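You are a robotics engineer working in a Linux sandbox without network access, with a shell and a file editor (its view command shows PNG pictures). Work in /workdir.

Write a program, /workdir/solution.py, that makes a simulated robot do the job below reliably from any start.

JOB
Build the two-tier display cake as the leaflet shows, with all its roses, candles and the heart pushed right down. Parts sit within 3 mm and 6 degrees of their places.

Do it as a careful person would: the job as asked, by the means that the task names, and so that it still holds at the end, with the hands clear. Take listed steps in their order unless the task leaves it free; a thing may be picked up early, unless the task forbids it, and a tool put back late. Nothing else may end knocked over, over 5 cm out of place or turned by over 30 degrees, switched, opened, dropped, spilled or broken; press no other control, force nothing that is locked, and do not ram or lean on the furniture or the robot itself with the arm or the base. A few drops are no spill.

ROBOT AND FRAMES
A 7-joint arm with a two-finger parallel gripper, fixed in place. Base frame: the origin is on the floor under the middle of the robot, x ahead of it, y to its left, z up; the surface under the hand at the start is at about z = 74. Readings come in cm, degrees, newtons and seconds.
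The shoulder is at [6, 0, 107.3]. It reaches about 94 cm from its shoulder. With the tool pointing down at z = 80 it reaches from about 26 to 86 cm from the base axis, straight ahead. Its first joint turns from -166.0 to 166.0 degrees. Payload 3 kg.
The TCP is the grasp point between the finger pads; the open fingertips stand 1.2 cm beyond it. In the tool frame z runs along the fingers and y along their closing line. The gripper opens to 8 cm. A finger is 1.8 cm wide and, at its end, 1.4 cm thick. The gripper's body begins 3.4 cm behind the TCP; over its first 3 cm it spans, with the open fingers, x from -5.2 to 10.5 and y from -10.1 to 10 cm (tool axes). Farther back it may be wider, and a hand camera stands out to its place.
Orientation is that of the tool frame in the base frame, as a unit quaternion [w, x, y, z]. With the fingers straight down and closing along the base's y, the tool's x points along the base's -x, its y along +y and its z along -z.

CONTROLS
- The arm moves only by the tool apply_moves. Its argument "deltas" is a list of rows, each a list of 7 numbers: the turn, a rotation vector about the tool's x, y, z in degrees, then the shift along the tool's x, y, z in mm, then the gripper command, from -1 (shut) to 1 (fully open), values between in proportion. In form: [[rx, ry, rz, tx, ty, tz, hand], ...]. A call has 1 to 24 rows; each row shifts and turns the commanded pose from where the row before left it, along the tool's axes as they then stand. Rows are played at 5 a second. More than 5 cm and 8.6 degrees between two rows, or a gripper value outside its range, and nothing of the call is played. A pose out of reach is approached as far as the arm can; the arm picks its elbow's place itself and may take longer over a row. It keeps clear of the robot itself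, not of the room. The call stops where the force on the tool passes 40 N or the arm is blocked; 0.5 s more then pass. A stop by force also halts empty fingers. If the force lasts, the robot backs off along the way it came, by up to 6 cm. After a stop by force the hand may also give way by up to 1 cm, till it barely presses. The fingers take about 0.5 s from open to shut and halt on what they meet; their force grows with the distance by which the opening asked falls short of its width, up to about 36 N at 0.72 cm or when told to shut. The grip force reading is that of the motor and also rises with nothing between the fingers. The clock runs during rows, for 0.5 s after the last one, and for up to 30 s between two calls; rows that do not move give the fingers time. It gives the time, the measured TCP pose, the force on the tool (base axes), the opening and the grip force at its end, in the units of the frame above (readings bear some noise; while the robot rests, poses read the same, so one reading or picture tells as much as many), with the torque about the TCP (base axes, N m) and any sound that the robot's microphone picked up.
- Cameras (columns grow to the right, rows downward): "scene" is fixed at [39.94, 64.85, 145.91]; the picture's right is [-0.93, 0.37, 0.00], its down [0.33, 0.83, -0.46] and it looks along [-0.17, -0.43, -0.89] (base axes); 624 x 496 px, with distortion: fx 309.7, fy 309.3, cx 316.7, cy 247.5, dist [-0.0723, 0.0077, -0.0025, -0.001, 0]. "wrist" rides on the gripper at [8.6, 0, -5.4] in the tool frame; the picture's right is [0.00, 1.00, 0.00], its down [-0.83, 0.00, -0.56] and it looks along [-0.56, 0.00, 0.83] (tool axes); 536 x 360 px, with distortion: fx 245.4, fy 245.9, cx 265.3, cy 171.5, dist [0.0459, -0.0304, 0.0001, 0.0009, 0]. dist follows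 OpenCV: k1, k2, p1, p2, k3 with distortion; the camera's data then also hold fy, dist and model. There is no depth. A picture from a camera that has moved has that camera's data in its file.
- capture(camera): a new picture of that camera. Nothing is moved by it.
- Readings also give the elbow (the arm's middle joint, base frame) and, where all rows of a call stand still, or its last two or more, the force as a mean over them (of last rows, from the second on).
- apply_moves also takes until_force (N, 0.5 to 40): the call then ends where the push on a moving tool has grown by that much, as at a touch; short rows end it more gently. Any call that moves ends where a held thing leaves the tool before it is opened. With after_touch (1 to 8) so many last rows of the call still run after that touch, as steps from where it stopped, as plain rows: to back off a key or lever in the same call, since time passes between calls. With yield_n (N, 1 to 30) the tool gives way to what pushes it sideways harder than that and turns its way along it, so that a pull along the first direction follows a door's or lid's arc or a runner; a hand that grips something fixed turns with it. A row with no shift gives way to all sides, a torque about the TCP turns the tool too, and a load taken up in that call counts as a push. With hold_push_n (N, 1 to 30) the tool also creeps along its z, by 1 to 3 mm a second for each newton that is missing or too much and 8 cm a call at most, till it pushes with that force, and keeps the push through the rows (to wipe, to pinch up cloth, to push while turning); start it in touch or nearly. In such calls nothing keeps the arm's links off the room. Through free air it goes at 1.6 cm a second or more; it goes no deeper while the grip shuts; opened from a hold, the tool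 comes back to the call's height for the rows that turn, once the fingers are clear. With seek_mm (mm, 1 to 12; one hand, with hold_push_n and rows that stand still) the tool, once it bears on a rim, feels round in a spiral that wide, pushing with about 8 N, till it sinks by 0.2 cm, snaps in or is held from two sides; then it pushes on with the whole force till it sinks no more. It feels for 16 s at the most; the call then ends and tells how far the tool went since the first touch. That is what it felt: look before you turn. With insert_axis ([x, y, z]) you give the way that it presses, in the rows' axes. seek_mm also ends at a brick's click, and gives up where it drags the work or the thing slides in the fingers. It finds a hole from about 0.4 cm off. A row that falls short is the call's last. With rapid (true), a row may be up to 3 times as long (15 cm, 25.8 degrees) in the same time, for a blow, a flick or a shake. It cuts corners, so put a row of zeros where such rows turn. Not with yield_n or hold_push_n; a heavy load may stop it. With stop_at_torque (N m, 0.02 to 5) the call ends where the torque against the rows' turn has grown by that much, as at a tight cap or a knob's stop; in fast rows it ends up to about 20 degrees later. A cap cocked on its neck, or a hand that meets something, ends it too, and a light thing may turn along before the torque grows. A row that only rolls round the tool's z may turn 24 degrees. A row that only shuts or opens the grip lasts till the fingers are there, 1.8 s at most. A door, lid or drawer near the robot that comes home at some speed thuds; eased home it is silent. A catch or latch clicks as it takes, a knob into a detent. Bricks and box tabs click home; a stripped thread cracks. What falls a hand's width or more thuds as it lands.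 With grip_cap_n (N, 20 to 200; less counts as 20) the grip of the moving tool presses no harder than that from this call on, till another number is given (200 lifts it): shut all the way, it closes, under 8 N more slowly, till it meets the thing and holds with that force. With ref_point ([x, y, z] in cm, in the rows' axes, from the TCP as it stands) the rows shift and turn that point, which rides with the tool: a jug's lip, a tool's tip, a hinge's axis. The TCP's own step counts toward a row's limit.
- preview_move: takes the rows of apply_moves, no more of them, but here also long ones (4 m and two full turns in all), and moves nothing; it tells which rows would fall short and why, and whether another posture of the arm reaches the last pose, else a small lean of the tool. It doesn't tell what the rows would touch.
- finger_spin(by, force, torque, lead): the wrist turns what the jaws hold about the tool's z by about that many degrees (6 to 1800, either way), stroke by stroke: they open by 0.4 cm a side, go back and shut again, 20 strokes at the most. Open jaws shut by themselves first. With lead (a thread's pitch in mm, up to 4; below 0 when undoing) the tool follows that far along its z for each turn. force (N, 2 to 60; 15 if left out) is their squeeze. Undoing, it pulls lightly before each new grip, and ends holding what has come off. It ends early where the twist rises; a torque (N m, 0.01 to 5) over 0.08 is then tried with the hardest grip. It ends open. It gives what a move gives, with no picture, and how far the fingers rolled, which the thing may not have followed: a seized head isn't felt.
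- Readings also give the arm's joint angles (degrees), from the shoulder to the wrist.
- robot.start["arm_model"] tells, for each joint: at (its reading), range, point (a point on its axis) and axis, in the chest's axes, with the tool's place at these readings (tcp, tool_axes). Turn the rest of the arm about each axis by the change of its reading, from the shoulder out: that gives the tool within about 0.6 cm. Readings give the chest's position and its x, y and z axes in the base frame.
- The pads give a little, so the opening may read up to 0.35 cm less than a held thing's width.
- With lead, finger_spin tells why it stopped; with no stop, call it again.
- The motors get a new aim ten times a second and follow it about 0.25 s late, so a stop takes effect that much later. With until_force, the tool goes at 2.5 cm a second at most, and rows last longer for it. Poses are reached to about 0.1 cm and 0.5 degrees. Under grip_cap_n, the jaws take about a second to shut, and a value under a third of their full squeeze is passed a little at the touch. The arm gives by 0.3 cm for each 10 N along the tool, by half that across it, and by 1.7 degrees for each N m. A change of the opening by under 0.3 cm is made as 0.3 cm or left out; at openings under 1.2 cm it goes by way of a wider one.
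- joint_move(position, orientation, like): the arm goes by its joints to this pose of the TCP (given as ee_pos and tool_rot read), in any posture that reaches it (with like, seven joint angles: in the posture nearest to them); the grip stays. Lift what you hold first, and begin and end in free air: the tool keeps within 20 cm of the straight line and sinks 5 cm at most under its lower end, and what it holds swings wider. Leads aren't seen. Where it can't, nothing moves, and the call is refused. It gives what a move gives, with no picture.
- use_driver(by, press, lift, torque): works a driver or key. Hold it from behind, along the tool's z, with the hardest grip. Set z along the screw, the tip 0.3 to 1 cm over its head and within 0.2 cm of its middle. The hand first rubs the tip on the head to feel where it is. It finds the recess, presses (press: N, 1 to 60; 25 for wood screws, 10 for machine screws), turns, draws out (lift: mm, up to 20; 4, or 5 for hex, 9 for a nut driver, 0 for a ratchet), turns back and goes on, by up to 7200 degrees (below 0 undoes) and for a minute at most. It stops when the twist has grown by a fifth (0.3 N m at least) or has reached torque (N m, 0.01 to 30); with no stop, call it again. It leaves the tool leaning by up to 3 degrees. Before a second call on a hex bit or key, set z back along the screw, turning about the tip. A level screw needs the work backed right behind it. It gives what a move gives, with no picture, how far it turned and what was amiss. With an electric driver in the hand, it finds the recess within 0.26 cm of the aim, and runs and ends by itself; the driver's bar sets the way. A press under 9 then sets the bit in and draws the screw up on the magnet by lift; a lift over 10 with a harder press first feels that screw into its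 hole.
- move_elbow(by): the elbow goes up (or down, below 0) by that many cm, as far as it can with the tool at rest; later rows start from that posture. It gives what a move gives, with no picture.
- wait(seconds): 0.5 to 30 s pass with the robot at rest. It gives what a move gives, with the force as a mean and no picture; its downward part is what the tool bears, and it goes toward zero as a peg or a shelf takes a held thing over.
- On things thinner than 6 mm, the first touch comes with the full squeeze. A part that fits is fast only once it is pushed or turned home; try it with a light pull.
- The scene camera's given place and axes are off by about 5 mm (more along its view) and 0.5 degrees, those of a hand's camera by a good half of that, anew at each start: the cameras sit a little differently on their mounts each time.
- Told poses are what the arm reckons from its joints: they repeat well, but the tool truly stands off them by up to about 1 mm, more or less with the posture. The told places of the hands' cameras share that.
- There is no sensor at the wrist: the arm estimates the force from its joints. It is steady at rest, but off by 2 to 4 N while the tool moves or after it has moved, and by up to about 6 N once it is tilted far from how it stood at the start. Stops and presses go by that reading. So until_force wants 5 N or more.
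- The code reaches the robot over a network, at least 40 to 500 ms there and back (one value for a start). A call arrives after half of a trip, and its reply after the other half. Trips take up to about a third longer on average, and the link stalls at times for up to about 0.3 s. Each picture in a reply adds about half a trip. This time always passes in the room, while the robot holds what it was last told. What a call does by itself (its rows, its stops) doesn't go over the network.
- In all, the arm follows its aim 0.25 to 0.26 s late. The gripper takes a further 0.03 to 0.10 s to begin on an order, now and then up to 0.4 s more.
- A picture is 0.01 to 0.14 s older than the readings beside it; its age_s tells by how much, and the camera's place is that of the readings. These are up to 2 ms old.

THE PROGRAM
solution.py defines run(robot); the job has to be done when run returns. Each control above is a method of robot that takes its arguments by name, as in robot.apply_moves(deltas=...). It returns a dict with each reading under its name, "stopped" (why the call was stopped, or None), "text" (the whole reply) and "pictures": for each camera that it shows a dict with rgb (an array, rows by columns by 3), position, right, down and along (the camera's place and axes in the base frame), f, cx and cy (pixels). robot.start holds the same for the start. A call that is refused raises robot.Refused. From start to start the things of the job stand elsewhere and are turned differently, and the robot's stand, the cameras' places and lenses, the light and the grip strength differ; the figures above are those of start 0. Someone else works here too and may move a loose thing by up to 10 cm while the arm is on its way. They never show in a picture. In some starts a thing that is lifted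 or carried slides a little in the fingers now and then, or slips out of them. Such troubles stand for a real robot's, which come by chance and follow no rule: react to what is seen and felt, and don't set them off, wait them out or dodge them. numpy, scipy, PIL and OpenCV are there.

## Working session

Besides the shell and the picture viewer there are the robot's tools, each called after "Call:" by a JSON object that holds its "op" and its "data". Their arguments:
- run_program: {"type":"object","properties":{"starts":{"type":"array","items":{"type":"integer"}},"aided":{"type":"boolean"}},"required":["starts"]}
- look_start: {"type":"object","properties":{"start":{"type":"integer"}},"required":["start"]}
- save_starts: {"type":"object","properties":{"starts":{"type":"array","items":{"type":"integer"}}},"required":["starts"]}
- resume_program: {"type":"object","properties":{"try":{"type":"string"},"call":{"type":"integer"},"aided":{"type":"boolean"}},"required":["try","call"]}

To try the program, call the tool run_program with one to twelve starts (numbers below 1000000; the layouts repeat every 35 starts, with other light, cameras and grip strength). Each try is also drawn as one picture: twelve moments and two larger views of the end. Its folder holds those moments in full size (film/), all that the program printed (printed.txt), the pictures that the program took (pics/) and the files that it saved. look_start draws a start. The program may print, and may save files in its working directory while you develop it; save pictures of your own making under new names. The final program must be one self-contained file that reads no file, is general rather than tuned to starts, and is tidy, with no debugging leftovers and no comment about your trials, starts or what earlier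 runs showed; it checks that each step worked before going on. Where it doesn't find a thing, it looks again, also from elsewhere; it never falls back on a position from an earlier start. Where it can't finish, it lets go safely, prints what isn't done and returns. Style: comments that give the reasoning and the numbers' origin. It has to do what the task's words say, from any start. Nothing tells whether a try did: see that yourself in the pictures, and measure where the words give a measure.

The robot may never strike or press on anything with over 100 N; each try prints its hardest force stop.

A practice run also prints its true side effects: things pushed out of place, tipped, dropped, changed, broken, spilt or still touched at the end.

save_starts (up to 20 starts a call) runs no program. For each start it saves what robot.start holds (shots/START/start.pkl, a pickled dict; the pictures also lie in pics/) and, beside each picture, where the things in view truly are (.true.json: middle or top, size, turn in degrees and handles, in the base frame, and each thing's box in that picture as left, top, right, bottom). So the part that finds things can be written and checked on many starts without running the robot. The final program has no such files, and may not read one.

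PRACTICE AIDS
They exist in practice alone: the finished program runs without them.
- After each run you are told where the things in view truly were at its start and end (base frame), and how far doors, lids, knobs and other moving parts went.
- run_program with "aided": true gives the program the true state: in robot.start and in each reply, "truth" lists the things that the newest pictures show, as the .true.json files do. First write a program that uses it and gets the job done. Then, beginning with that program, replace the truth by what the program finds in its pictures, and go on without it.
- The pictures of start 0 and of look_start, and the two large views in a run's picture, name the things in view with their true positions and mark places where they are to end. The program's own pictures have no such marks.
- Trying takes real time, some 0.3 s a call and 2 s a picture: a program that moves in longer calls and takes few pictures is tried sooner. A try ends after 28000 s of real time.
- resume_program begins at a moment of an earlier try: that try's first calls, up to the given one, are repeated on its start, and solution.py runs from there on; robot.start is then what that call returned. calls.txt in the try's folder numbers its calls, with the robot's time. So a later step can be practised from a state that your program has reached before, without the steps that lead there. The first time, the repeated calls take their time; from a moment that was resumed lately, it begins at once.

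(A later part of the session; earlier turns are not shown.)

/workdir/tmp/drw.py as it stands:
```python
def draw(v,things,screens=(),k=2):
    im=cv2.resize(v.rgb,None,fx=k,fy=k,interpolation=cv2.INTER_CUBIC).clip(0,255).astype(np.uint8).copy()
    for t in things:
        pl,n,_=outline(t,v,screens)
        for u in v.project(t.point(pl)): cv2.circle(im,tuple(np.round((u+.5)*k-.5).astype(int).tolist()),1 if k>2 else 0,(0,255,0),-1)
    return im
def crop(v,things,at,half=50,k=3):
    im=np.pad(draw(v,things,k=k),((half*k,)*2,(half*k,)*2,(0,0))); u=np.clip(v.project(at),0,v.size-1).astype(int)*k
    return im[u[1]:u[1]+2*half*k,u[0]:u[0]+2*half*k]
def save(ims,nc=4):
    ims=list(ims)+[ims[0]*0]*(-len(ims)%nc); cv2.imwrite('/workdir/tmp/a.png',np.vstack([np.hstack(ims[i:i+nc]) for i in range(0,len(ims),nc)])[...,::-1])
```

```bash
cd /workdir; sed -n 436,466p dev/p7.py; cat dev/p5.py; cat dev/dbg.py
```

```text
        """
        arm, scene, kind = self.arm, self.scene, part.kind
        if kind not in SPIKED or part.corners[:, 2].min() > TABLE + 0.4 or self.rakings >= 6:
            return False
        height, opening = SPIKED["candle"][0][0], HANDLING["candle"].opening
        picks = [(self.picking(candle, spiked_grips(candle, height, 0, 1), opening), candle)
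                 for candle in scene.lying_about("candle") if candle.axis[2] > 0.95]
        picks = sorted((pick for pick in picks if pick[0]), key=lambda pick: pick[0].cost)
        if not picks:
            return False
        self.rakings += 1
        self.pick(self.eyes.inspect(picks[0][1]), picks[0][0], HANDLING["candle"].widths[1])
        for _ in range(8):
            push = self.plan_push(part)
            if not push:
                break
            station, stroke, outcome = push
            self.approach(station)
            view = self.eyes.look(past_load=True)
            if not self.holding():
                raise Setback("the candle slipped out")
            self.check_grip(self.eyes.look())
            part = self.eyes.confirm(part, [view])
            # Down to 0.3 cm over the table, however far the candle may have slid in the fingers.
            down = (scene.held.moved(arm.p, arm.R).p[2] - TABLE - 0.3) * UP
            arm.must(not arm.feel(-down, force=8, pace=0.3))
            scene.loose.remove(part)
            self.astray, self.station = outcome, None
            arm.feel(stroke, force=8, pace=0.3)
            arm.shift(-0.4 * unit(stroke), pace=0.3)
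            arm.shift(station.rise * UP, pace=1.0)


# --------------------------------------------------------------------------------------
# Getting about without touching anything
# --------------------------------------------------------------------------------------

class Scene:
    """What is known of the table. `stack` is the cake with all that has been put on it."""

    def __init__(self):
        self.walls, self.fixtures, self.stack, self.loose = [], [], [], []
        self.held = None  # in the tool's frame

    @property
    def cake(self):
        return self.stack[0]

    def things(self, but=()):
        return [thing for thing in self.fixtures + self.stack + self.loose if thing not in but]

    def solids(self, but=()):
        return self.walls + [solid for thing in self.things(but) for solid in thing.solids]

    def mounted(self, kind):
        return [thing for thing in self.stack if thing.kind == kind]

    def lying_about(self, kind):
        return [thing for thing in self.loose if thing.kind == kind]

    def replace(self, old, new):
        for group in (self.stack, self.loose):
            group[:] = [new if thing is old else thing for thing in group]
        return new

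    def move_stack(self, shift, degrees=0.0, about=np.zeros(3), first=0):
        """Moves the stack, from its thing number `first` upward."""
        self.stack[first:] = [thing.moved(level(shift), turn(UP, degrees), about)
                              for thing in self.stack[first:]]


class Pilot:
    """Plans and makes free moves among the things of the scene."""

    def __init__(self, arm, scene):
        self.arm, self.scene = arm, scene
        self.shunned = []  # stations at which something went wrong

    def room(self, p, R, opening, work=(), laden=True):
        """The hand's clearance from everything, and that of its fingers from their work.

        The things in `work`, and the table, are known well: the fingers may go close to them.
        """
        fingers, body = finger_points(opening), HAND_BODY @ R.T + p
        if laden and self.scene.held:
            fingers = np.vstack([fingers, self.scene.held.corners])
        fingers = fingers @ R.T + p
        near = [solid for thing in work for solid in thing.solids]
        clear = min(gap(np.vstack([fingers, body]), self.scene.solids(work)), gap(body, near),
                    body[:, 2].min() - TABLE)
        # The solids of a loose plate or tier are too plain to show where the fingers go in.
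        near = [solid for thing in work for solid in thing.solids
                if thing.kind not in ("plate", "tier") or thing in self.scene.stack]
        return clear, min(fingers[:, 2].min() - TABLE, gap(fingers, near, 99))

    def in_the_open(self, p, R, margin=2.5):
        """Clear of what is known, and 7 cm up: above a low thing that was moved or not seen."""
        clear, height = self.room(p, R, self.arm.width)
        return clear >= margin and height >= 7

    def slide(self, posture, poses):
        """The postures along a straight move, or None where the arm can't follow it."""
        track, solids = [], self.scene.solids()
        for p, R in poses:
            posture = follow(posture, p, R)
            if posture is None or arm_gap(posture, solids) < 0.5:
                return None
            track.append(posture)
        return track

    def exits(self, p, R, posture):
        """Places in the open that a straight move joins to a pose, as (length, posture)."""
        inward = unit(level(SHOULDER - p))
        first = min(self.room(p, R, self.arm.width))
        if self.in_the_open(p, R):
            yield 0.0, posture
        aside = np.cross(UP, inward)
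        for way in (UP, -R[:, 2], unit(UP + 0.6 * inward), unit(0.4 * UP + inward),
                    unit(UP - 0.6 * inward), unit(UP + 2 * aside), unit(UP - 2 * aside)):
            q = posture
            for length in (1.5, 3, 5, 7.5, 10, 13, 16, 20, 24, 29, 34):
                there = p + way * length
                track = self.slide(q, [(there, R)])
                if not track or min(self.room(there, R, self.arm.width)) < min(first - 0.05, 1):
                    break
                q = track[0]
                if self.in_the_open(there, R):
                    yield length + (0 if way is UP else 2), q

    def swing_is_free(self, start, end):
        solids = self.scene.solids()
        count = int(np.abs(end - start).max() / 3) + 2
        for t in sorted(np.linspace(0, 1, count), key=lambda t: abs(t - 0.5)):
            q = start + (end - start) * t
            # The real path may differ a little from the planned one, most in its middle.
            margin = 2.4 + 0.5 * min(1, 6 * min(t, 1 - t))
            if not self.in_the_open(*forward(q), margin) or arm_gap(q, solids) < 1.5:
                return False
        return True

    def line_is_free(self, p, R, posture):
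        arm = self.arm
        vector = turn_vector(arm.R.T @ R)
        count = int(max(np.linalg.norm(p - arm.p) / 1.5, angle_of(arm.R.T @ R) / 6)) + 1
        poses = [(arm.p + (p - arm.p) * t, arm.R @ turn_by(vector * t))
                 for t in np.linspace(0, 1, count + 1)]
        rooms = [min(self.room(*pose, arm.width)) for pose in poses]
        if min(rooms) < min(rooms[0] - 0.05, rooms[-1] - 0.05, 2.0):
            return False
        if np.linalg.norm(level(p - arm.p)) > 12 and not self.in_the_open(*poses[count // 2]):
            return False
        track = self.slide(arm.q, poses)
        return (track is not None and np.abs(track[-1] - posture).max() < 30
                and max(strain(q) for q in track) < max(strain(arm.q), strain(posture)) + 2)

    def route(self, p, R, posture):
        """The postures between which to swing, on the way from here to a pose."""
        arm = self.arm
        outs, ins = list(self.exits(arm.p, arm.R, arm.q)), list(self.exits(p, R, posture))
        pairs = sorted((a + b, i, j) for i, (a, _) in enumerate(outs)
                       for j, (b, _) in enumerate(ins))
        for _, i, j in pairs[:150:2] + pairs[150::9]:
            if self.swing_is_free(outs[i][1], ins[j][1]):
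                return [outs[i][1], ins[j][1]]
        # Else by way of a folded posture, high and near the base.
        for _, out in outs[::-3]:
            for _, into in ins[::-3]:
                folded = np.array([(out[0] + into[0]) / 2, -15, 0, 115, 0, 90,
                                   (out[6] + into[6]) / 2])
                if self.swing_is_free(out, folded) and self.swing_is_free(folded, into):
                    return [out, folded, into]
        raise Setback("there is no free way to %s" % np.round(p))

    def swing(self, goal, depth=0):
        """joint_move, in halves where it would stray far or is refused."""
        start = self.arm.q
        ends = forward(start)[0], forward(goal)[0]
        middle = forward((start + goal) / 2)[0]
        if np.linalg.norm(middle - np.mean(ends, 0)) < 9 or depth > 2:
            try:
                return self.arm.must(self.arm.swing_to(goal))
            except self.arm.robot.Refused:
                if depth > 2:
                    raise Setback("the arm can't swing there")
        self.swing((start + goal) / 2, depth + 1)
        self.swing(goal, depth + 1)

    def travel(self, p, R, posture):
        """Takes the hand to a pose by a free way."""
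        arm = self.arm
        if angle_of(arm.R.T @ R) > 60 or not self.line_is_free(p, R, posture):
            way = self.route(p, R, posture)
            out = forward(way[0])[0]
            if np.linalg.norm(out - arm.p) > 0.5:
                arm.must(arm.glide(out))
            for goal in way[1:]:
                self.swing(goal)
        if np.linalg.norm(p - arm.p) > 0.3 or angle_of(arm.R.T @ R) > 1.5:
            arm.must(arm.glide(p, R))

    def viewpoint(self, target, distance, slants, avoid, wide):
        """An easy pose from which the camera sees `target` in the middle of its picture.

        `avoid` lists camera places that were used already: a new view should differ.
        `wide` is a direction that the picture's long side should follow, or None.
        """
        choices, solids = [], self.scene.solids()
        for slant in slants:
            for side in range(0, 360, 45) if slant else [0]:
                out = UP * np.cos(np.radians(slant)) + heading(side) * np.sin(np.radians(slant))
                eye = target + out * distance
                if any(angle_between(out, used - target) < 20 for used in avoid):
                    continue
                hidden = 6 * (gap(np.linspace(target + 5.5 * out, eye, 20), solids) < 0.5)
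                for roll in range(0, 360, 20):
                    # Aimed 7 degrees off, since the fingers fill the picture's lower edge.
                    R = frame(-out, heading(roll)) @ turn([1, 0, 0], -7) @ CAMERA_AXES.T
                    p = eye - R @ CAMERA_PLACE
                    q = best_posture(p, R)
                    if q is not None:
                        cost = (strain(q) + np.abs(q - self.arm.q).max() / 60 + hidden
                                + abs(slant - slants[0]) / 6)
                        if wide is not None:
                            cost += 8 * (1 - abs(R[:, 1] @ wide))
                        choices.append((cost, p, R, q))
        for _, p, R, q in sorted(choices, key=lambda c: c[0]):
            if min(self.room(p, R, self.arm.width)) > 2.5 and arm_gap(q, solids) > 2:
                return p, R, q
        return None

    def choose(self, candidates, opening, work, rise, stroke=None):
        """The best of some working poses, each given as (cost, p, R), or None.

        The hand must be able to come straight down to it from `rise` above, keeping 3 mm from
        all things but the fingers' own work, which they need only miss. With a `stroke`, what
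        it holds counts as a finger, and it must also be able to go that way and up again.
        """
        best, tall = None, [solid for solid in self.scene.solids() if solid.size > 3.4]
        for prior, p, R in sorted(candidates, key=lambda c: c[0]):
            if best and prior >= best.cost:
                break
            # A rough test first, for speed: a few points of the hand against the big things.
            if gap(HAND_BODY[::11] @ R.T + p, tall, 0.3) < 0.3:
                continue
            prior += 3 * sum(np.linalg.norm(p - other.p) < 1.5 and angle_of(R.T @ other.R) < 15
                             for other in self.shunned)
            q = best_posture(p, R)
            if q is None or (best and prior + strain(q) / 2 >= best.cost):
                continue
            poses = [(p + UP * h, R) for h in np.linspace(0, rise, int(rise / 1.5) + 2)]
            onward = [] if stroke is None else ([(p + stroke * t, R) for t in (0.25, 0.5, 0.75)]
                                                + [(above + stroke, R) for above, _ in poses])
            least = 3.0
            for number, pose in enumerate(poses + onward):
                clear, close = self.room(*pose, opening, work, laden=bool(onward))
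                least = min(least, clear if close > 0.08 or number >= len(poses) else 0)
                if least < 0.3:
                    break
            track = least >= 0.3 and self.slide(q, onward) is not None and self.slide(q, poses)
            if track:
                cost = prior + max(strain(q), strain(track[-1])) / 2 + 3 * max(0, 1.2 - least) ** 2
                if (not best or cost < best.cost) and any(self.exits(*poses[-1], track[-1])):
                    best = Station(cost, p, R, opening, rise, track[-1])
        return best


# A working pose, the fingers' opening, and the posture of the arm `rise` cm above the pose.
Station = namedtuple("Station", "cost p R opening rise posture")

import pickle, time
np.set_printoptions(precision=2, suppress=True, linewidth=220)
NM = {'pillar': 'cake pillar', 'heart': 'heart topper', 'rose': 'sugar rose', 'tier': 'top tier', 'plate': 'separator plate', 'candle': 'cake candle', 'cake': 'display cake'}
D = dict(truth=[], n=0, calls=0, job=None, clock=0)
def log(*a):
    with open("log.txt", "a") as f: _print("%3d/%3d" % (D["n"] - 1, D["calls"]), *[x for x in a if not (isinstance(x, str) and x == "")], file=f)
def err(t, R=np.eye(3)):
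    c = [u for u in D["truth"] if u["name"] == NM.get(t.kind)]
    if not c: return "-"
    m = t.point(UP * {"rose": 2.1, "pillar": 4.15, "candle": 4.35, "heart": 4.75, "tier": 2.75, "plate": 0.6}.get(t.kind, 0))
    u = min(c, key=lambda u: np.linalg.norm(u["centre"] - m)); s = "e%s t%.0f/%d" % (R.T @ (m - u["centre"]), angle_between(t.axis, UP), u["tilt"])
    if t.kind in ("plate", "tier"): s += " y%.1f" % wrap(t.yaw - u["yaw"], 90)
    elif u["tilt"] > 45: s += " y%.1f" % wrap(azimuth(-t.axis) - 90 - u["yaw"])
    elif t.kind == "heart": s += " y%.1f" % wrap(t.yaw - u["yaw"], 180)
    return s
def keep(eyes, picture, view):
    a, s = eyes.arm, eyes.scene; pack = lambda g: [(t.kind, t.p, t.R) for t in g]
    with open("views.pkl", "ab") as f:
        pickle.dump(dict(pic=dict(picture), p=a.p, R=a.R, q=a.q, w=a.width, mount=eyes.mount, gains=eyes.gains, truth=D["truth"], call=D["calls"], walls=[w.__dict__ for w in s.walls],
                         fixtures=pack(s.fixtures), stack=pack(s.stack), loose=pack(s.loose), held=pack([s.held] if s.held else [])), f)
    D["n"] += 1
class Spy:
    def __init__(s, robot): s.r = robot
    def __getattr__(s, name):
        f = getattr(s.r, name)
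        if name in ("start", "Refused"): return f
        def g(**k):
            D["calls"] += 1; r = f(**k)
            if name == "capture": D["truth"] = r.get("truth", [])
            t = [l for l in r.get("text", "").split("\n") if "sound" in l or "heard" in l or "thud" in l]
            if t or (r.get("stopped") and "until_force" not in k): log("    !", name, r.get("stopped"), t)
            return r
        return g
def debug(job, robot): job.arm.robot = Spy(robot); D["job"] = job
_print = print
def print(*a):
    t = " ".join(map(str, a))
    if t.startswith("Trying"): D.setdefault("sb", []).append(t[14:54]); return
    from collections import Counter
    _print(t, *["| %dx %s" % (n, k) for k, n in Counter(D.pop("sb", [])).items()])
def verdict(robot):
    T = {}
    for cam in ("scene", "wrist"):
        for u in robot.capture(camera=cam).get("truth", []): T[u["name"], tuple(np.round(u["centre"], 1))] = u
    T = list(T.values()); c = [u for u in T if u["name"] == "display cake"]
    if not c: return
    C, yaw, out = np.array(c[0]["centre"]), c[0]["yaw"], {}
    H = np.vstack([ROSE_HOLES, PILLAR_HOLES]) @ turn(UP, yaw).T; P = [np.array(u["centre"]) - C for u in T if u["name"] in (NM["rose"], NM["pillar"])]
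    pr = [(h, level(p)) for p in P for h in H if np.linalg.norm(level(p) - h) < 0.4] + [(np.zeros(3), np.zeros(3))]
    if len(pr) > 3:
        x = least_squares(lambda x: np.ravel([turn(UP, x[2]) @ h + level(x) - p for h, p in pr]), [0, 0, 0.]).x; C = C + level(x); yaw += x[2]
    R = turn(UP, yaw); c[0] = dict(c[0], yaw=yaw)
    seats = dict(rose=ROSE_HOLES + UP * 81.9, pillar=PILLAR_HOLES + UP * 83.9, plate=[UP * 87.8], tier=[UP * 90.35], heart=[UP * 95.5], candle=TIER_HOLES[1:] + UP * 95.0)
    for k, S in seats.items():
        us = [u for u in T if u["name"] == NM[k]]; e = [min(np.linalg.norm(R.T @ (u["centre"] - level(C)) - s) for s in S) for u in us]
        if us: out[k] = "%s%d %.2f t%d" % (k[:2], len(us), max(e), max(u["tilt"] for u in us)) + (" y%.0f" % wrap(us[0]["yaw"] - c[0]["yaw"], 180 if k == "heart" else 90) if k in ("plate", "tier", "heart") else "")
    _print("VERDICT", " | ".join(out.values()))
_run = run
def run(robot):
    try: _run(robot); verdict(robot)
    except Exception:
        import traceback; t = traceback.format_exc(); log(t); _print("CRASH", [l.strip()[:110] for l in t.split("\n") if "line" in l][-2:], t.split("\n")[-2][:150])
```

Call:
{"op": "run_program", "data": {"starts": [12,13,15,16,17,18], "aided": true}}

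```text
start 12: the program ran to its end; ended at 998 s after 585 calls; force stops 0; side effects: none; picture: runs/039_start12/film.png
truly, at the start (base frame, cm): cake pillar middle [26.9, 46.6, 75.1], turned -154.0 degrees; sugar rose middle [59.4, 18.1, 76.7], turned -33.0 degrees; cake pillar middle [34.8, 38.8, 75.1], turned 160.0 degrees; sugar rose middle [63.7, 15.2, 76.7], turned -33.0 degrees; cake pillar middle [43.1, 55.9, 75.1], turned 61.0 degrees; sugar rose middle [68.1, 12.4, 76.7], turned -33.0 degrees; cake pillar middle [13.5, 48.1, 75.1], turned 23.0 degrees; sugar rose middle [62.2, 22.4, 76.7], turned -33.0 degrees; separator plate middle [42.4, 74.8, 77.6], turned -38.0 degrees; top tier middle [50.6, 63.0, 76.7], turned -45.0 degrees; heart topper middle [87.8, 28.0, 74.6], turned -110.0 degrees; cake candle middle [66.6, 19.6, 78.9], turned -33.0 degrees; cake candle middle [70.9, 16.8, 78.9], turned -33.0 degrees; cake candle middle [65.0, 26.8, 78.9], turned -33.0 degrees; cake candle middle [69.4, 24.0, 78.9], turned -33.0 degrees; pillar block middle [30.5, 53.8, 75.5], turned -45.0 degrees
truly, at the end (base frame, cm): cake pillar middle [54.1, 49.0, 83.9], turned 5.0 degrees; sugar rose middle [59.7, 48.4, 81.9], turned 91.0 degrees; cake pillar middle [54.1, 36.6, 83.9], turned -120.0 degrees; sugar rose middle [48.7, 48.4, 81.9], turned 173.0 degrees; cake pillar middle [47.9, 42.8, 83.9], turned 117.0 degrees; sugar rose middle [48.7, 37.3, 81.9], turned 52.0 degrees; sugar rose middle [59.7, 37.4, 81.9], turned 163.0 degrees; separator plate middle [54.2, 42.8, 87.8], turned -45.0 degrees; top tier middle [54.3, 42.9, 90.3], turned 135.0 degrees; heart topper middle [54.3, 42.9, 95.5], turned 134.0 degrees;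 cake candle middle [54.3, 39.5, 95.0], turned -28.0 degrees; cake candle middle [50.9, 42.9, 95.0], turned 132.0 degrees; cake candle middle [57.7, 42.9, 95.0], turned -79.0 degrees; cake candle middle [54.3, 46.3, 95.0], turned 41.0 degrees; display cake middle [54.1, 42.9, 78.1], turned -45.0 degrees; pillar block middle [30.5, 53.8, 75.5], turned -45.0 degrees
The cake is built.
VERDICT ro4 0.09 t0 | pi3 0.08 t0 | pl1 0.07 t0 y-0 | ti1 0.16 t0 y-0 | he1 0.16 t0 y-1 | ca4 0.17 t0

start 13: the program ran to its end; ended at 1050 s after 564 calls; force stops 0; side effects: none; picture: runs/039_start13/film.png
truly, at the start (base frame, cm): cake pillar middle [41.6, 5.7, 75.1], turned -170.0 degrees; sugar rose middle [51.0, -30.8, 76.7], turned -81.0 degrees; cake pillar middle [41.0, 17.6, 75.1], turned -11.0 degrees; sugar rose middle [51.8, -35.9, 76.7], turned -81.0 degrees; cake pillar middle [64.7, 5.0, 75.1], turned -176.0 degrees; sugar rose middle [68.2, -48.0, 76.1], turned -177.0 degrees; cake pillar middle [44.2, -17.5, 75.1], turned -65.0 degrees; sugar rose middle [56.1, -29.9, 76.7], turned -81.0 degrees; separator plate middle [68.9, 19.4, 77.6], turned -80.0 degrees; top tier middle [75.3, 3.8, 76.7], turned -90.0 degrees; heart topper middle [76.7, -40.9, 74.6], turned -91.0 degrees; cake candle middle [56.9, -35.1, 78.9], turned -81.0 degrees; cake candle middle [57.7, -40.2, 78.9], turned -81.0 degrees; cake candle middle [61.2, -29.1, 78.9], turned -81.0 degrees; cake candle middle [62.1, -34.2, 78.9], turned -81.0 degrees; pillar block middle [54.6, 11.5, 75.5], turned -90.0 degrees
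truly, at the end (base frame, cm): cake pillar middle [59.3, -17.4, 83.9], turned 161.0 degrees; sugar rose middle [63.6, -20.8, 81.9], turned 119.0 degrees; cake pillar middle [59.3, -8.6, 83.9], turned -7.0 degrees; sugar rose middle [55.8, -13.0, 81.9], turned -60.0 degrees; cake pillar middle [68.0, -17.4, 83.9], turned -150.0 degrees; sugar rose middle [63.7, -5.2, 81.9], turned 91.0 degrees; separator plate middle [63.7, -13.0, 87.8], turned -180.0 degrees; top tier middle [63.7, -13.1, 90.3], turned 178.0 degrees; heart topper middle [63.8, -13.1, 95.5], turned 89.0 degrees; cake candle middle [61.4, -10.6, 95.0], turned 89.0 degrees; cake candle middle [61.3, -15.4, 95.0], turned -32.0 degrees; cake candle middle [66.2, -10.8, 95.0], turned -172.0 degrees; cake candle middle [66.1, -15.5, 95.0], turned -142.0 degrees; display cake middle [63.6, -13.0, 78.1], turned -90.0 degrees; decoration block middle [56.9, -35.1, 75.5], turned -81.0 degrees; pillar block middle [54.6, 11.5, 75.5], turned -90.0 degrees
The cake is built.
VERDICT ro3 0.04 t0 | pi3 0.06 t0 | pl1 0.06 t0 y0 | ti1 0.12 t0 y-2 | he1 0.18 t0 y-1 | ca4 0.23 t0

start 15: the program ran to its end; ended at 1423 s after 638 calls; force stops 0; side effects: none; picture: runs/039_start15/film.png
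truly, at the start (base frame, cm): cake pillar middle [5.9, 71.1, 75.1], turned -21.0 degrees; sugar rose middle [49.0, 26.5, 76.7], turned -31.0 degrees; cake pillar middle [8.2, 49.0, 75.1], turned 113.0 degrees; sugar rose middle [53.5, 23.8, 76.7], turned -31.0 degrees; cake pillar middle [16.5, 56.6, 75.1], turned 91.0 degrees; sugar rose middle [58.0, 21.1, 76.7], turned -31.0 degrees; cake pillar middle [55.6, 63.8, 75.1], turned 56.0 degrees; sugar rose middle [51.7, 30.9, 76.7], turned -31.0 degrees; separator plate middle [21.8, 81.8, 77.6], turned -42.0 degrees; top tier middle [39.3, 75.7, 76.7], turned -33.0 degrees; heart topper middle [65.8, 50.4, 74.6], turned -178.0 degrees; cake candle middle [56.2, 28.2, 78.9], turned -31.0 degrees; cake candle middle [60.6, 25.5, 78.9], turned -31.0 degrees; cake candle middle [54.4, 35.4, 78.9], turned -31.0 degrees; cake candle middle [58.9, 32.7, 78.9], turned -31.0 degrees; decoration block middle [56.2, 28.2, 75.5], turned -31.0 degrees
truly, at the end (base frame, cm): cake pillar middle [43.5, 59.7, 83.9], turned 53.0 degrees; sugar rose middle [49.1, 59.0, 81.9], turned 93.0 degrees; sugar rose middle [49.1, 48.0, 81.9], turned 174.0 degrees; cake pillar middle [43.6, 47.3, 83.9], turned -160.0 degrees; sugar rose middle [38.1, 47.9, 81.9], turned 154.0 degrees; cake pillar middle [37.4, 53.5, 83.9], turned 40.0 degrees; sugar rose middle [38.0, 58.9, 81.9], turned 15.0 degrees; separator plate middle [43.6, 53.5, 87.8], turned 135.0 degrees; top tier middle [43.6, 53.5, 90.3], turned 137.0 degrees; heart topper middle [43.6, 53.5, 95.5], turned 141.0 degrees; cake candle middle [43.5, 56.9, 95.0], turned -136.0 degrees; cake candle middle [40.2, 53.4, 95.0], turned 174.0 degrees; cake candle middle [47.0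, 53.6, 95.0], turned 87.0 degrees; cake candle middle [43.7, 50.1, 95.0], turned -166.0 degrees; display cake middle [43.6, 53.5, 78.1], turned -45.0 degrees; pillar block middle [19.9, 64.4, 75.5], turned -45.0 degrees
The cake is built. | 1x the arm can't swing there. | 1x the pillar is not where it was.
VERDICT ro4 0.07 t0 | pi3 0.07 t0 | pl1 0.03 t0 y-0 | ti1 0.06 t0 y2 | he1 0.03 t0 y6 | ca4 0.11 t0

start 16: the program ran to its end; ended at 1255 s after 673 calls; force stops 0; side effects: none; picture: runs/039_start16/film.png
truly, at the start (base frame, cm): cake pillar middle [3.1, 64.4, 75.1], turned -3.0 degrees; sugar rose middle [49.7, 25.7, 76.7], turned -14.0 degrees; cake pillar middle [26.9, 73.5, 75.1], turned -6.0 degrees; sugar rose middle [54.7, 24.5, 76.7], turned -14.0 degrees; cake pillar middle [50.4, 68.2, 75.1], turned 156.0 degrees; sugar rose middle [59.8, 23.2, 76.7], turned -14.0 degrees; cake pillar middle [10.3, 60.9, 75.1], turned -34.0 degrees; sugar rose middle [51.0, 30.8, 76.7], turned -14.0 degrees; separator plate middle [24.0, 84.6, 77.6], turned -22.0 degrees; top tier middle [38.1, 72.9, 76.7], turned -46.0 degrees; heart topper middle [64.4, 47.8, 74.6], turned -83.0 degrees; cake candle middle [56.0, 29.5, 78.9], turned -14.0 degrees; cake candle middle [61.0, 28.3, 78.9], turned -14.0 degrees; cake candle middle [52.2, 35.8, 78.9], turned -14.0 degrees; cake candle middle [57.3, 34.6, 78.9], turned -14.0 degrees; decoration block middle [56.0, 29.5, 75.5], turned -14.0 degrees
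truly, at the end (base frame, cm): cake pillar middle [43.5, 59.6, 83.9], turned 63.0 degrees; sugar rose middle [49.1, 59.0, 81.9], turned -37.0 degrees; cake pillar middle [43.6, 47.2, 83.9], turned 90.0 degrees; sugar rose middle [38.0, 58.9, 81.9], turned 19.0 degrees; cake pillar middle [37.3, 53.4, 83.9], turned 20.0 degrees; sugar rose middle [38.1, 47.9, 81.9], turned 49.0 degrees; cake pillar middle [49.8, 53.5, 83.9], turned -103.0 degrees; sugar rose middle [49.1, 48.0, 81.9], turned 3.0 degrees; separator plate middle [43.7, 53.4, 87.8], turned -135.0 degrees; top tier middle [43.6, 53.4, 90.3], turned 136.0 degrees; heart topper middle [43.6, 53.4, 95.5], turned 137.0 degrees; cake candle middle [47.0, 53.4, 95.0], turned -109.0 degrees; cake candle middle [43.7, 50.0, 95.0], turned 22.0 degrees; cake candle middle [40.2, 53.3, 95.0], turned 51.0 degrees; cake candle middle [43.6, 56.8, 95.0], turned -58.0 degrees; display cake middle [43.5, 53.4, 78.1], turned -45.0 degrees
The cake is built.
VERDICT ro4 0.06 t0 | pi4 0.05 t0 | pl1 0.15 t0 y-0 | ti1 0.07 t0 y1 | he1 0.06 t0 y2 | ca4 0.13 t0

start 17: the program ran to its end; ended at 1093 s after 563 calls; force stops 0; side effects: none; picture: runs/039_start17/film.png
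truly, at the start (base frame, cm): cake pillar middle [39.9, 61.0, 75.1], turned 66.0 degrees; sugar rose middle [57.9, 22.3, 76.7], turned -30.0 degrees; cake pillar middle [23.8, 34.7, 75.1], turned -69.0 degrees; sugar rose middle [62.4, 19.7, 76.7], turned -30.0 degrees; cake pillar middle [32.1, 39.6, 75.1], turned 24.0 degrees; sugar rose middle [66.9, 17.0, 76.7], turned -30.0 degrees; cake pillar middle [36.3, 60.2, 75.1], turned -122.0 degrees; sugar rose middle [60.5, 26.8, 76.7], turned -30.0 degrees; separator plate middle [35.7, 78.3, 77.6], turned -42.0 degrees; top tier middle [46.5, 67.2, 76.7], turned -44.0 degrees; heart topper middle [71.1, 38.6, 74.6], turned -127.0 degrees; cake candle middle [65.0, 24.2, 78.9], turned -30.0 degrees; cake candle middle [69.5, 21.5, 78.9], turned -30.0 degrees; cake candle middle [63.2, 31.3, 78.9], turned -30.0 degrees; cake candle middle [67.7, 28.6, 78.9], turned -30.0 degrees; pillar block middle [27.7, 56.7, 75.5], turned -49.0 degrees
truly, at the end (base frame, cm): cake pillar middle [44.5, 46.4, 83.9], turned 12.0 degrees; sugar rose middle [56.2, 40.9, 81.9], turned -84.0 degrees; cake pillar middle [50.7, 52.6, 83.9], turned 81.0 degrees; sugar rose middle [45.1, 40.9, 81.9], turned 95.0 degrees; cake pillar middle [50.6, 40.2, 83.9], turned -62.0 degrees; sugar rose middle [45.1, 51.9, 81.9], turned 6.0 degrees; separator plate middle [50.7, 46.5, 87.8], turned -45.0 degrees; top tier middle [50.6, 46.5, 90.3], turned 135.0 degrees; heart topper middle [50.7, 46.5, 95.5], turned 133.0 degrees; cake candle middle [47.2, 46.5, 95.0], turned 108.0 degrees; cake candle middle [50.6, 49.9, 95.0], turned 15.0 degrees; cake candle middle [54.0, 46.5, 95.0], turned 176.0 degrees; cake candle middle [50.6, 43.1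, 95.0], turned 5.0 degrees; display cake middle [50.6, 46.4, 78.1], turned -45.0 degrees; pillar block middle [27.7, 56.7, 75.5], turned -49.0 degrees
The cake is built.
VERDICT ro3 0.04 t0 | pi3 0.06 t0 | pl1 0.11 t0 y0 | ti1 0.12 t0 y0 | he1 0.11 t0 y-2 | ca4 0.12 t0

start 18: the program ran to its end; ended at 459 s after 230 calls; force stops 0; side effects: none; picture: runs/039_start18/film.png
truly, at the start (base frame, cm): cake pillar middle [63.4, 16.2, 75.1], turned -85.0 degrees; sugar rose middle [56.2, -21.2, 76.7], turned -84.0 degrees; cake pillar middle [47.2, -7.8, 75.1], turned -156.0 degrees; sugar rose middle [56.8, -26.4, 76.7], turned -84.0 degrees; cake pillar middle [40.2, 4.5, 75.1], turned -71.0 degrees; sugar rose middle [57.4, -31.5, 76.7], turned -84.0 degrees; cake pillar middle [86.4, 23.4, 75.1], turned -101.0 degrees; sugar rose middle [61.4, -20.6, 76.7], turned -84.0 degrees; separator plate middle [69.7, 33.1, 77.6], turned -86.0 degrees; top tier middle [75.3, 13.8, 76.7], turned -90.0 degrees; heart topper middle [65.1, -41.5, 74.6], turned 55.0 degrees; cake candle middle [62.0, -25.8, 78.9], turned -84.0 degrees; cake candle middle [62.6, -30.9, 78.9], turned -84.0 degrees; cake candle middle [66.6, -20.0, 78.9], turned -84.0 degrees; cake candle middle [67.2, -25.2, 78.9], turned -84.0 degrees; display cake middle [63.6, -3.0, 78.1], turned -90.0 degrees
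truly, at the end (base frame, cm): cake pillar middle [63.4, 16.2, 75.1], turned -85.0 degrees; sugar rose middle [63.6, 4.8, 81.9], turned 86.0 degrees; cake pillar middle [47.2, -7.8, 75.1], turned -156.0 degrees; sugar rose middle [71.4, -2.9, 81.9], turned -53.0 degrees; cake pillar middle [40.2, 4.5, 75.1], turned -71.0 degrees; sugar rose middle [63.7, -10.8, 81.9], turned 97.0 degrees; cake pillar middle [86.4, 23.4, 75.1], turned -101.0 degrees; sugar rose middle [61.4, -20.6, 76.7], turned -84.0 degrees; separator plate middle [69.7, 33.1, 77.6], turned -86.0 degrees; top tier middle [75.3, 13.8, 76.7], turned -90.0 degrees; heart topper middle [65.1, -41.5, 74.6], turned 55.0 degrees; cake candle middle [62.0, -25.8, 78.9], turned -84.0 degrees; cake candle middle [62.5, -30.9, 78.9], turned -84.0 degrees; cake candle middle [66.6, -20.0, 78.9], turned -84.0 degrees; cake candle middle [67.1, -25.2, 78.9], turned -84.0 degrees; display cake middle [63.6, -3.0, 78.1], turned -90.0 degrees
Not in place: 1 of 4 rose, 4 of 4 pillar, 1 of 1 plate, 1 of 1 tier, 1 of 1 heart, 4 of 4 candle. | 13x the hand can't get at the rose.
VERDICT ro4 11.33 t0 | pi4 29.99 t90 | pl1 37.99 t0 y4 | ti1 24.59 t0 y-0 | he1 43.84 t93 y-35 | ca4 30.18 t0
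```

```bash
cd /workdir; cat tmp/lg.sh; bash tmp/lg.sh 18 | cut -c1-260 | head -60; echo ....; bash tmp/lg.sh 15 | grep -n -A14 "fetch heart" | cut -c1-260; bash tmp/lg.sh 15 | grep -B6 -A3 SETBACK | cut -c1-220
```

```text
d=$(ls -d /workdir/runs/*_start$1/ | tail -1); echo $d; sed 's/array//g; s/  */ /g; s/\[ /[/g; s/ \]/]/g; s/-0\./-./g; s/\([ [/]\)0\./\1./g' $d/log.txt | cut -c1-${W:-200}
/workdir/runs/039_start18/
 6/ 14 cal [-.01 -.09 .69] [63.58 -2.96 82.2] -90.05662011815765 .2704409579710034 gains [1.03 1.05 1.05] leaflet (([.5 , 21.08, .]), 27.84500021738067)
 9/ 21 cake .80/.64/502 [.11 .02 -.01]
 9/ 21 []
 9/ 21 tier .98/.70 .99/.70 .98/.70 .29/.05 .20/.03 .21/.04
 9/ 21 []
 9/ 21 plate 1.00/.83 .30/.08 .31/.06 .44/.10 .35/.09 .41/.05
 9/ 21 []
 9/ 21 block .96/.81 .56/.33 .31/.14 .53/.31 .29/.10 .28/.11
 9/ 21 sites r0.93/.28 r1.00/.26 r0.99/.22 c0.90/.50 c0.85/.53 r0.99/.24 r0.52/.00 c0.92/.47 c0.94/.50
 9/ 21 []
 9/ 21 bar .99/.66 .79/.46 .99/.66 .79/.46 .75/.45 .66/.41
 9/ 21 []
 9/ 21 []
 9/ 21 []
 9/ 21 pillar .98/.68 .63/.45 .95/.61 .91/.56 .79/.53 .68/.44 .31/.21 1.00/.77 .64/.35 .42/.27 .78/.45 .69/.31 .67/.33 .56/.24 .51/.28
 9/ 21 []
 9/ 21 heart .95/.81 .31/.30 .35/.30 .33/.22 .28/.18 .40/.23
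 9/ 21 []
 9/ 21 []
 9/ 21 walls [([-58., .])]
 9/ 21 survey missing {} [('tier', -17, 12, 3), ('plate', -36, 6, 4), ('block', 23, -1, 1), ('candle', 17, 3, 5), ('candle', 28, -1, 5), ('candle', 22, 4, 5), ('candle', 23, -1, 5), ('rose', 23, -7, 3
 9/ 21 fetch rose [.31 50. .33 .49]
 10/ 23 confirm rose 1.00/.56/53 [-.09 -.04 -.] e[.07 .1 -.03] t0/0
 10/ 23 pick cost .0 lean 14 tilt 14 camz .24
 11/ 26 confirm rose .92/.23/78 [-.01 -.01 .] e[.06 .09 -.03] t0/0
 11/ 31 grip w 2.41 [-.01 -.09 .03] [-.94 -.08 1.47]
 12/ 35 cake 1.00/.73/140 [.05 .03 -.]
 12/ 35 stack 7 [.03 .] turn .10 res .02
 13/ 37 in hand kept .72 wide .88 px 2.7 tip [-.11 -.06 .17] ang .7 | was e[.02 .06 .02] t0/1 fit e[-.12 -. .18] t1/1
 13/ 37 place cost .0
 13/ 44 lowered [-. .] True first -.05 high -.05 [.8 -.2 3.] w 2.41
 14/ 47 seated .97/.25/78 [.01 .04 -.09] askew .2 | seat e[.03 -.05 -.] t0/0
 14/ 47 fetch rose [50. .32 .35]
 15/ 49 confirm rose 1.00/.60/54 [-.15 -.01 -.] e[. -.01 -.03] t0/0
 15/ 49 pick cost .0 lean 14 tilt 14 camz -.24
 16/ 52 confirm rose .91/.55/77 [-.05 .02 .] e[-.05 .02 -.03] t0/0
 16/ 57 grip w 2.38 [-.07 .05 .01] [.02 -.63 1.77]
 17/ 62 cake 1.00/.66/139 [. .02 -.]
 17/ 62 stack 6 [-.03 -.01] turn .01 res .02
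 18/ 64 in hand kept .72 wide .86 px 1.8 tip [-.24 -.01 .16] ang .7 | was e[.05 -.06 .09] t0/1 fit e[-.21 -.07 .25] t1/1
 18/ 64 place cost .0
 18/ 71 lowered [-. .] True first -.03 high -.04 [-.9 .1 1.1] w 2.38
 19/ 74 seated .93/.34/76 [.02 .03 -.17] askew .9 | seat e[-.1 .03 -.] t0/0
 19/ 74 fetch rose [50. .35]
 20/ 78 confirm rose .98/.53/54 [-.01 .11 -.] e[.17 .2 -.02] t0/0
 20/ 78 pick cost .0 lean 14 tilt 14 camz -.24
 21/ 81 confirm rose .83/.56/78 [-.27 -.21 -.] e[-.1 -.01 -.02] t0/0
 21/ 86 grip w 2.41 [.06 -.1 .09] [1.18 -.42 .85]
 22/ 91 cake .99/.63/140 [.04 .02 -.]
 22/ 91 stack 5 [.03 -.02] turn -.02 res .02
 23/ 93 in hand kept .68 wide .88 px 4.0 tip [-.4 .11 .2] ang 2.4 | was e[.22 -.02 -.06] t0/3 fit e[-.18 -. .15] t2/3
 23/ 93 place cost .0
 23/100 lowered [-. .] True first -.02 high -.04 [-.6 -.5 2.] w 2.41
 24/103 seated .91/.22/78 [-. .01 -.09] askew 1.3 | seat e[.01 .03 -.] t0/0
 24/103 fetch rose [50]
 25/105 confirm rose 1.00/.58/53 [-.09 -.1 -.] e[.05 -.04 -.01] t0/0
 25/105 SETBACK the hand can't get at the rose
 28/113 cake .76/.63/505 [.06 .1 -.]
 28/113 tier .87/.69
....
218: 93/451 fetch heart [9.1]
219- 94/455 confirm heart .95/.88/167 [-.08 .04 .] e[.08 . -.] t93/93 y0.0
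220- 94/455 re-lay inf .1
221- 94/455 pick cost .1 lean 93 tilt 0 camz .00
222- 95/459 confirm heart .95/.86/170 [-.02 -.04 -.01] e[.06 -.04 -.01] t93/93 y-.2
223- 95/462 grip w .43 [-.04 . -.] [-1.9 .5 .64]
224- 95/471 set down [-14.71 -24.98 .68] tilt 93 cost 4.9
225- 98/480 heart .92/.84 .91/.84 .91/.84 .91/.84 .91/.84
226- 98/480 hunt heart [15.6 46.01 74.68] missing 0 [(([15.58, 46.16, 74.67]), 'e[.08 .18 .07] t93/93 y0.5')]
227: 98/480 fetch heart [2.53]
228- 99/482 confirm heart .74/.91/164 [-.01 -.05 .01] e[.07 .13 .08] t93/93 y0.4
229- 99/482 pick cost 1.5 lean 47 tilt 46 camz .72
230-100/486 confirm heart .77/.78/210 [-.06 .04 -.01] e[.01 .17 .07] t93/93 y0.4
231-100/490 grip w .43 [-.04 .05 .02] [-2.53 -.42 2.25]
232-101/495 cake 1.00/.73/148 [-.06 .04 -.]
233-101/495 stack 5 [-.03 -.07] turn .32 res .02
234-102/498 in hand kept .83 wide .83 px 2.3 tip [-.06 .01 -.04] ang .1 | was e[.13 -.03 .12] t0/0 y-3.6 fit e[.08 -.02 .07] t0/0 y-3.5
235-102/498 place cost .8
236-102/505 lowered [. .] True first -.08 high -.08 [-2.3 -.5 2.6] w .43
237-103/508 seated .90/.86/139 [.08 .14 -.05] askew 3.6 | seat e[-.09 -.12 -.02] t0/0 y-3.6
238-103/508 fetch candle [.11 .12 .11 .1]
239-104/511 confirm candle .93/.64/46 [-. .01 .] e[.01 -.01 .04] t0/0
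240-104/511 pick cost .0 lean 0 tilt 0 camz -.00
241-105/515 confirm candle .99/.80/84 [.03 -.01 -.] e[.04 -.02 .04] t0/0
 33/154 lowered [-. .] True first -.01 high -.01 [-2. 1. .8] w 1.58
 34/157 seated .98/-.15/187 [.05 .01 -.] askew .1 | seat e[-.04 -.01 .] t0/0
 34/157 fetch pillar [1.27 50. 4.13]
 35/160 ends ['0.84', '0.27']
 35/160 confirm pillar 1.00/.79/129 [-. . -.] e[.11 .16 .] t90/90 y0.2
 35/160 pick cost .6 lean 50 tilt 40 camz .64
 35/168 SETBACK the arm can't swing there
 38/176 cake .83/.63/510 [.06 .05 -.]
 38/176 tier 1.00/.81
 38/176 plate 1.00/.91
--
 38/176 survey missing {} [('tier', -19, 13, 3), ('plate', -35, 5, 4), ('block', 27, -9, 2), ('candle', 27, -9, 5), ('candle', 32, -8, 5), ('candle', 21, -5, 5), ('candle', 26, -4, 5), ('bar', -24, -9
 38/176 fetch pillar [1.58 50. 4.08]
 39/179 ends ['0.74', '0.26']
 39/179 confirm pillar 1.00/.69/132 [-. -. -.] e[.1 .17 .] t90/90 y0.1
 39/179 pick cost .2 lean 64 tilt 26 camz -.44
 40/183 confirm pillar .09/-.01/132 [.02 .08 -.] e[-1.57 -7.35 .] t90/90 y2.6
 40/183 SETBACK the pillar is not where it was
 43/192 cake .82/.64/476 [-. .03 -.]
 43/192 tier 1.00/.81
 43/192 plate .88/.89
```

```bash
cd /workdir; cat tmp/vw.py; cat tmp/lay2.py; rm -f tmp/a.png; python3 tmp/vw.py 039_start18 "[7,25]" 1.3 2
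```

```text
import glob,sys
exec(open('/workdir/solution.py').read().replace('_run = run','')); exec(open('/workdir/tmp/drw.py').read())
print=_print
def log(*a): print(*a)
def views(run):
    d=sorted(glob.glob('/workdir/runs/*%s/views.pkl'%run))[-1]; f=open(d,'rb'); out=[]
    while True:
        try: r=pickle.load(f)
        except EOFError: return out
        v=View(r['pic'],r['mount'],r['gains']); v.hide_fingers(r['p'],r['R'],r['w']); v.r=r; sc=Scene()
        for g in ('fixtures','stack','loose'): setattr(sc,g,[Thing(*t) for t in r[g]])
        for w in r['walls']:
            o=(Box if 'axes' in w else Can).__new__(Box if 'axes' in w else Can); o.__dict__=dict(w,size=999); sc.walls.append(o)
        sc.held=Thing(*r['held'][0]) if r['held'] else None; v.sc=sc; v.held=[sc.held.moved(r['p'],r['R'])] if sc.held else []; out.append(v)
class RB:
    start=dict(ee_pos=[40,26,111.5],tool_rot=[0,0,1,0],gripper_width=8,wrist_force=[0,0,0]); start['joint angles']=[37,-22,0,135,0,67,37]; Refused=KeyError
def job_at(v):
    j=Job(RB); j.scene.__dict__=v.sc.__dict__; a=j.arm; r=v.r; a.p,a.R,a.q,a.width=r['p'],r['R'],r['q'],r['w']; D['truth']=r['truth']; return j
if __name__=='__main__':
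    V=views(sys.argv[1]); ims=[]; k=float(sys.argv[3]) if len(sys.argv)>3 else 1
    for i in eval(sys.argv[2]):
        v=V[i]; im=draw(v,v.sc.things()+v.held,v.sc.solids() if 0 else (),k=int(np.ceil(k))); im=cv2.resize(im,(int(536*k),int(360*k)),interpolation=cv2.INTER_AREA); cv2.putText(im,str(i),(5,20),0,.6,(255,255,0),2); ims.append(im)
    save(ims,min(len(ims),int(sys.argv[4]) if len(sys.argv)>4 else 3))
exec(open('/workdir/tmp/vw.py').read().split("if __name__")[0])
import json
def truth(n):
    T={}
    for cam in('scene','wrist'):
        d=json.load(open(f'/workdir/shots/{n}/pics/000_{cam}.true.json'))
        for t in (d if isinstance(d,list) else d['things']): T[(t['name'],tuple(t['centre']))]=t
    return list(T.values())
KN={v:k for k,v in NM.items()}; KN.update({'pillar block':'bar','decoration block':'block'})
MID={"rose": 2.1, "pillar": 4.15, "candle": 4.35, "heart": 4.75, "tier": 2.75, "plate": 0.6,'cake':4.1,'bar':1.5,'block':1.5}
def layout(n):
    j=Job(RB); sc=j.scene; T=truth(n)
    for t in T:
        k=KN.get(t['name'])
        if not k: continue
        R=turn(UP,t['yaw'])
        if t.get('tilt',0)>20: R=R@turn([1,0,0],t['tilt'])
        th=Thing(k,np.array(t['centre'])-R[:,2]*MID[k],R)
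        if k=='cake': sc.stack=[th]
        else: sc.loose.append(th)
    if not sc.stack:
        S=pickle.load(open(f'/workdir/shots/{n}/start.pkl','rb')); sp,score=max((spot_cake(View(S['pictures'][c])) for c in('scene','wrist')),key=lambda f:f[1])
        if score<5.5: return None
        sc.stack=[Thing('cake',at_height(sp[0],TABLE),sc.lying_about('tier')[0].R)]
    c=sc.cake
    st=[t for t in sc.loose if t.kind in('rose','candle') and t.axis[2]>.9 and t.p[2]>74.4]
    if st and not sc.lying_about('block'):
        Rb=st[0].R; P=np.array([t.p@Rb for t in st]); m=(P.min(0)+P.max(0))/2; sc.loose.append(Thing('block',at_height(Rb@m,TABLE),Rb))
    sc.loose+=[Thing('riser',at_height(p.p,TABLE)) for p in sc.lying_about('plate')]
    sc.fixtures=[Thing('leaflet',c.point([0,20.4,0]),c.R@turn([1,0,0],-27))]
    sc.walls=[Box(c.p-c.R[:,0]*108,c.R,(100,500,500))]
    return j
def loc(j,t): c=j.scene.cake; return '(%.0f,%.0f|%d r%.0f)'%(*(c.R.T@(t.middle-c.p))[:2],wrap(azimuth(t.axis)-c.yaw),np.linalg.norm(level(t.middle-SHOULDER)))
def stage(j,k):
    sc=j.scene
    for kk in LEAFLET_ORDER[:LEAFLET_ORDER.index(k)]:
        while len(sc.mounted(kk))<KIT[kk]: sc.stack.append(j.seat(kk))
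        sc.loose=[t for t in sc.loose if t.kind!=kk]
def play(n):
    j=layout(n); out=[]
    if not j: return '%d no cake'%n
    sc=j.scene
    miss={k:KIT[k]-len(sc.lying_about(k)) for k in KIT if KIT[k]-len(sc.lying_about(k)) and k!='bar'}
    for k in ('rose','pillar','heart'):
        stage(j,k)
        for p in sc.lying_about(k):
            if k=='rose' and p.p[2]>74.4 and p.axis[2]>.9: continue
            m=j.plan_move(p)[0]
            if m>4: out.append('%s%s %.1f/%.1f'%(k,loc(j,p),m,j.plan(p)[0]))
    return '%d %s %s'%(n,miss or '',' '.join(out))
if __name__=='__main__':
    from multiprocessing import Pool
    with Pool(2) as P:
        for r in P.imap(play,eval(sys.argv[1])): print(r,flush=True)
```

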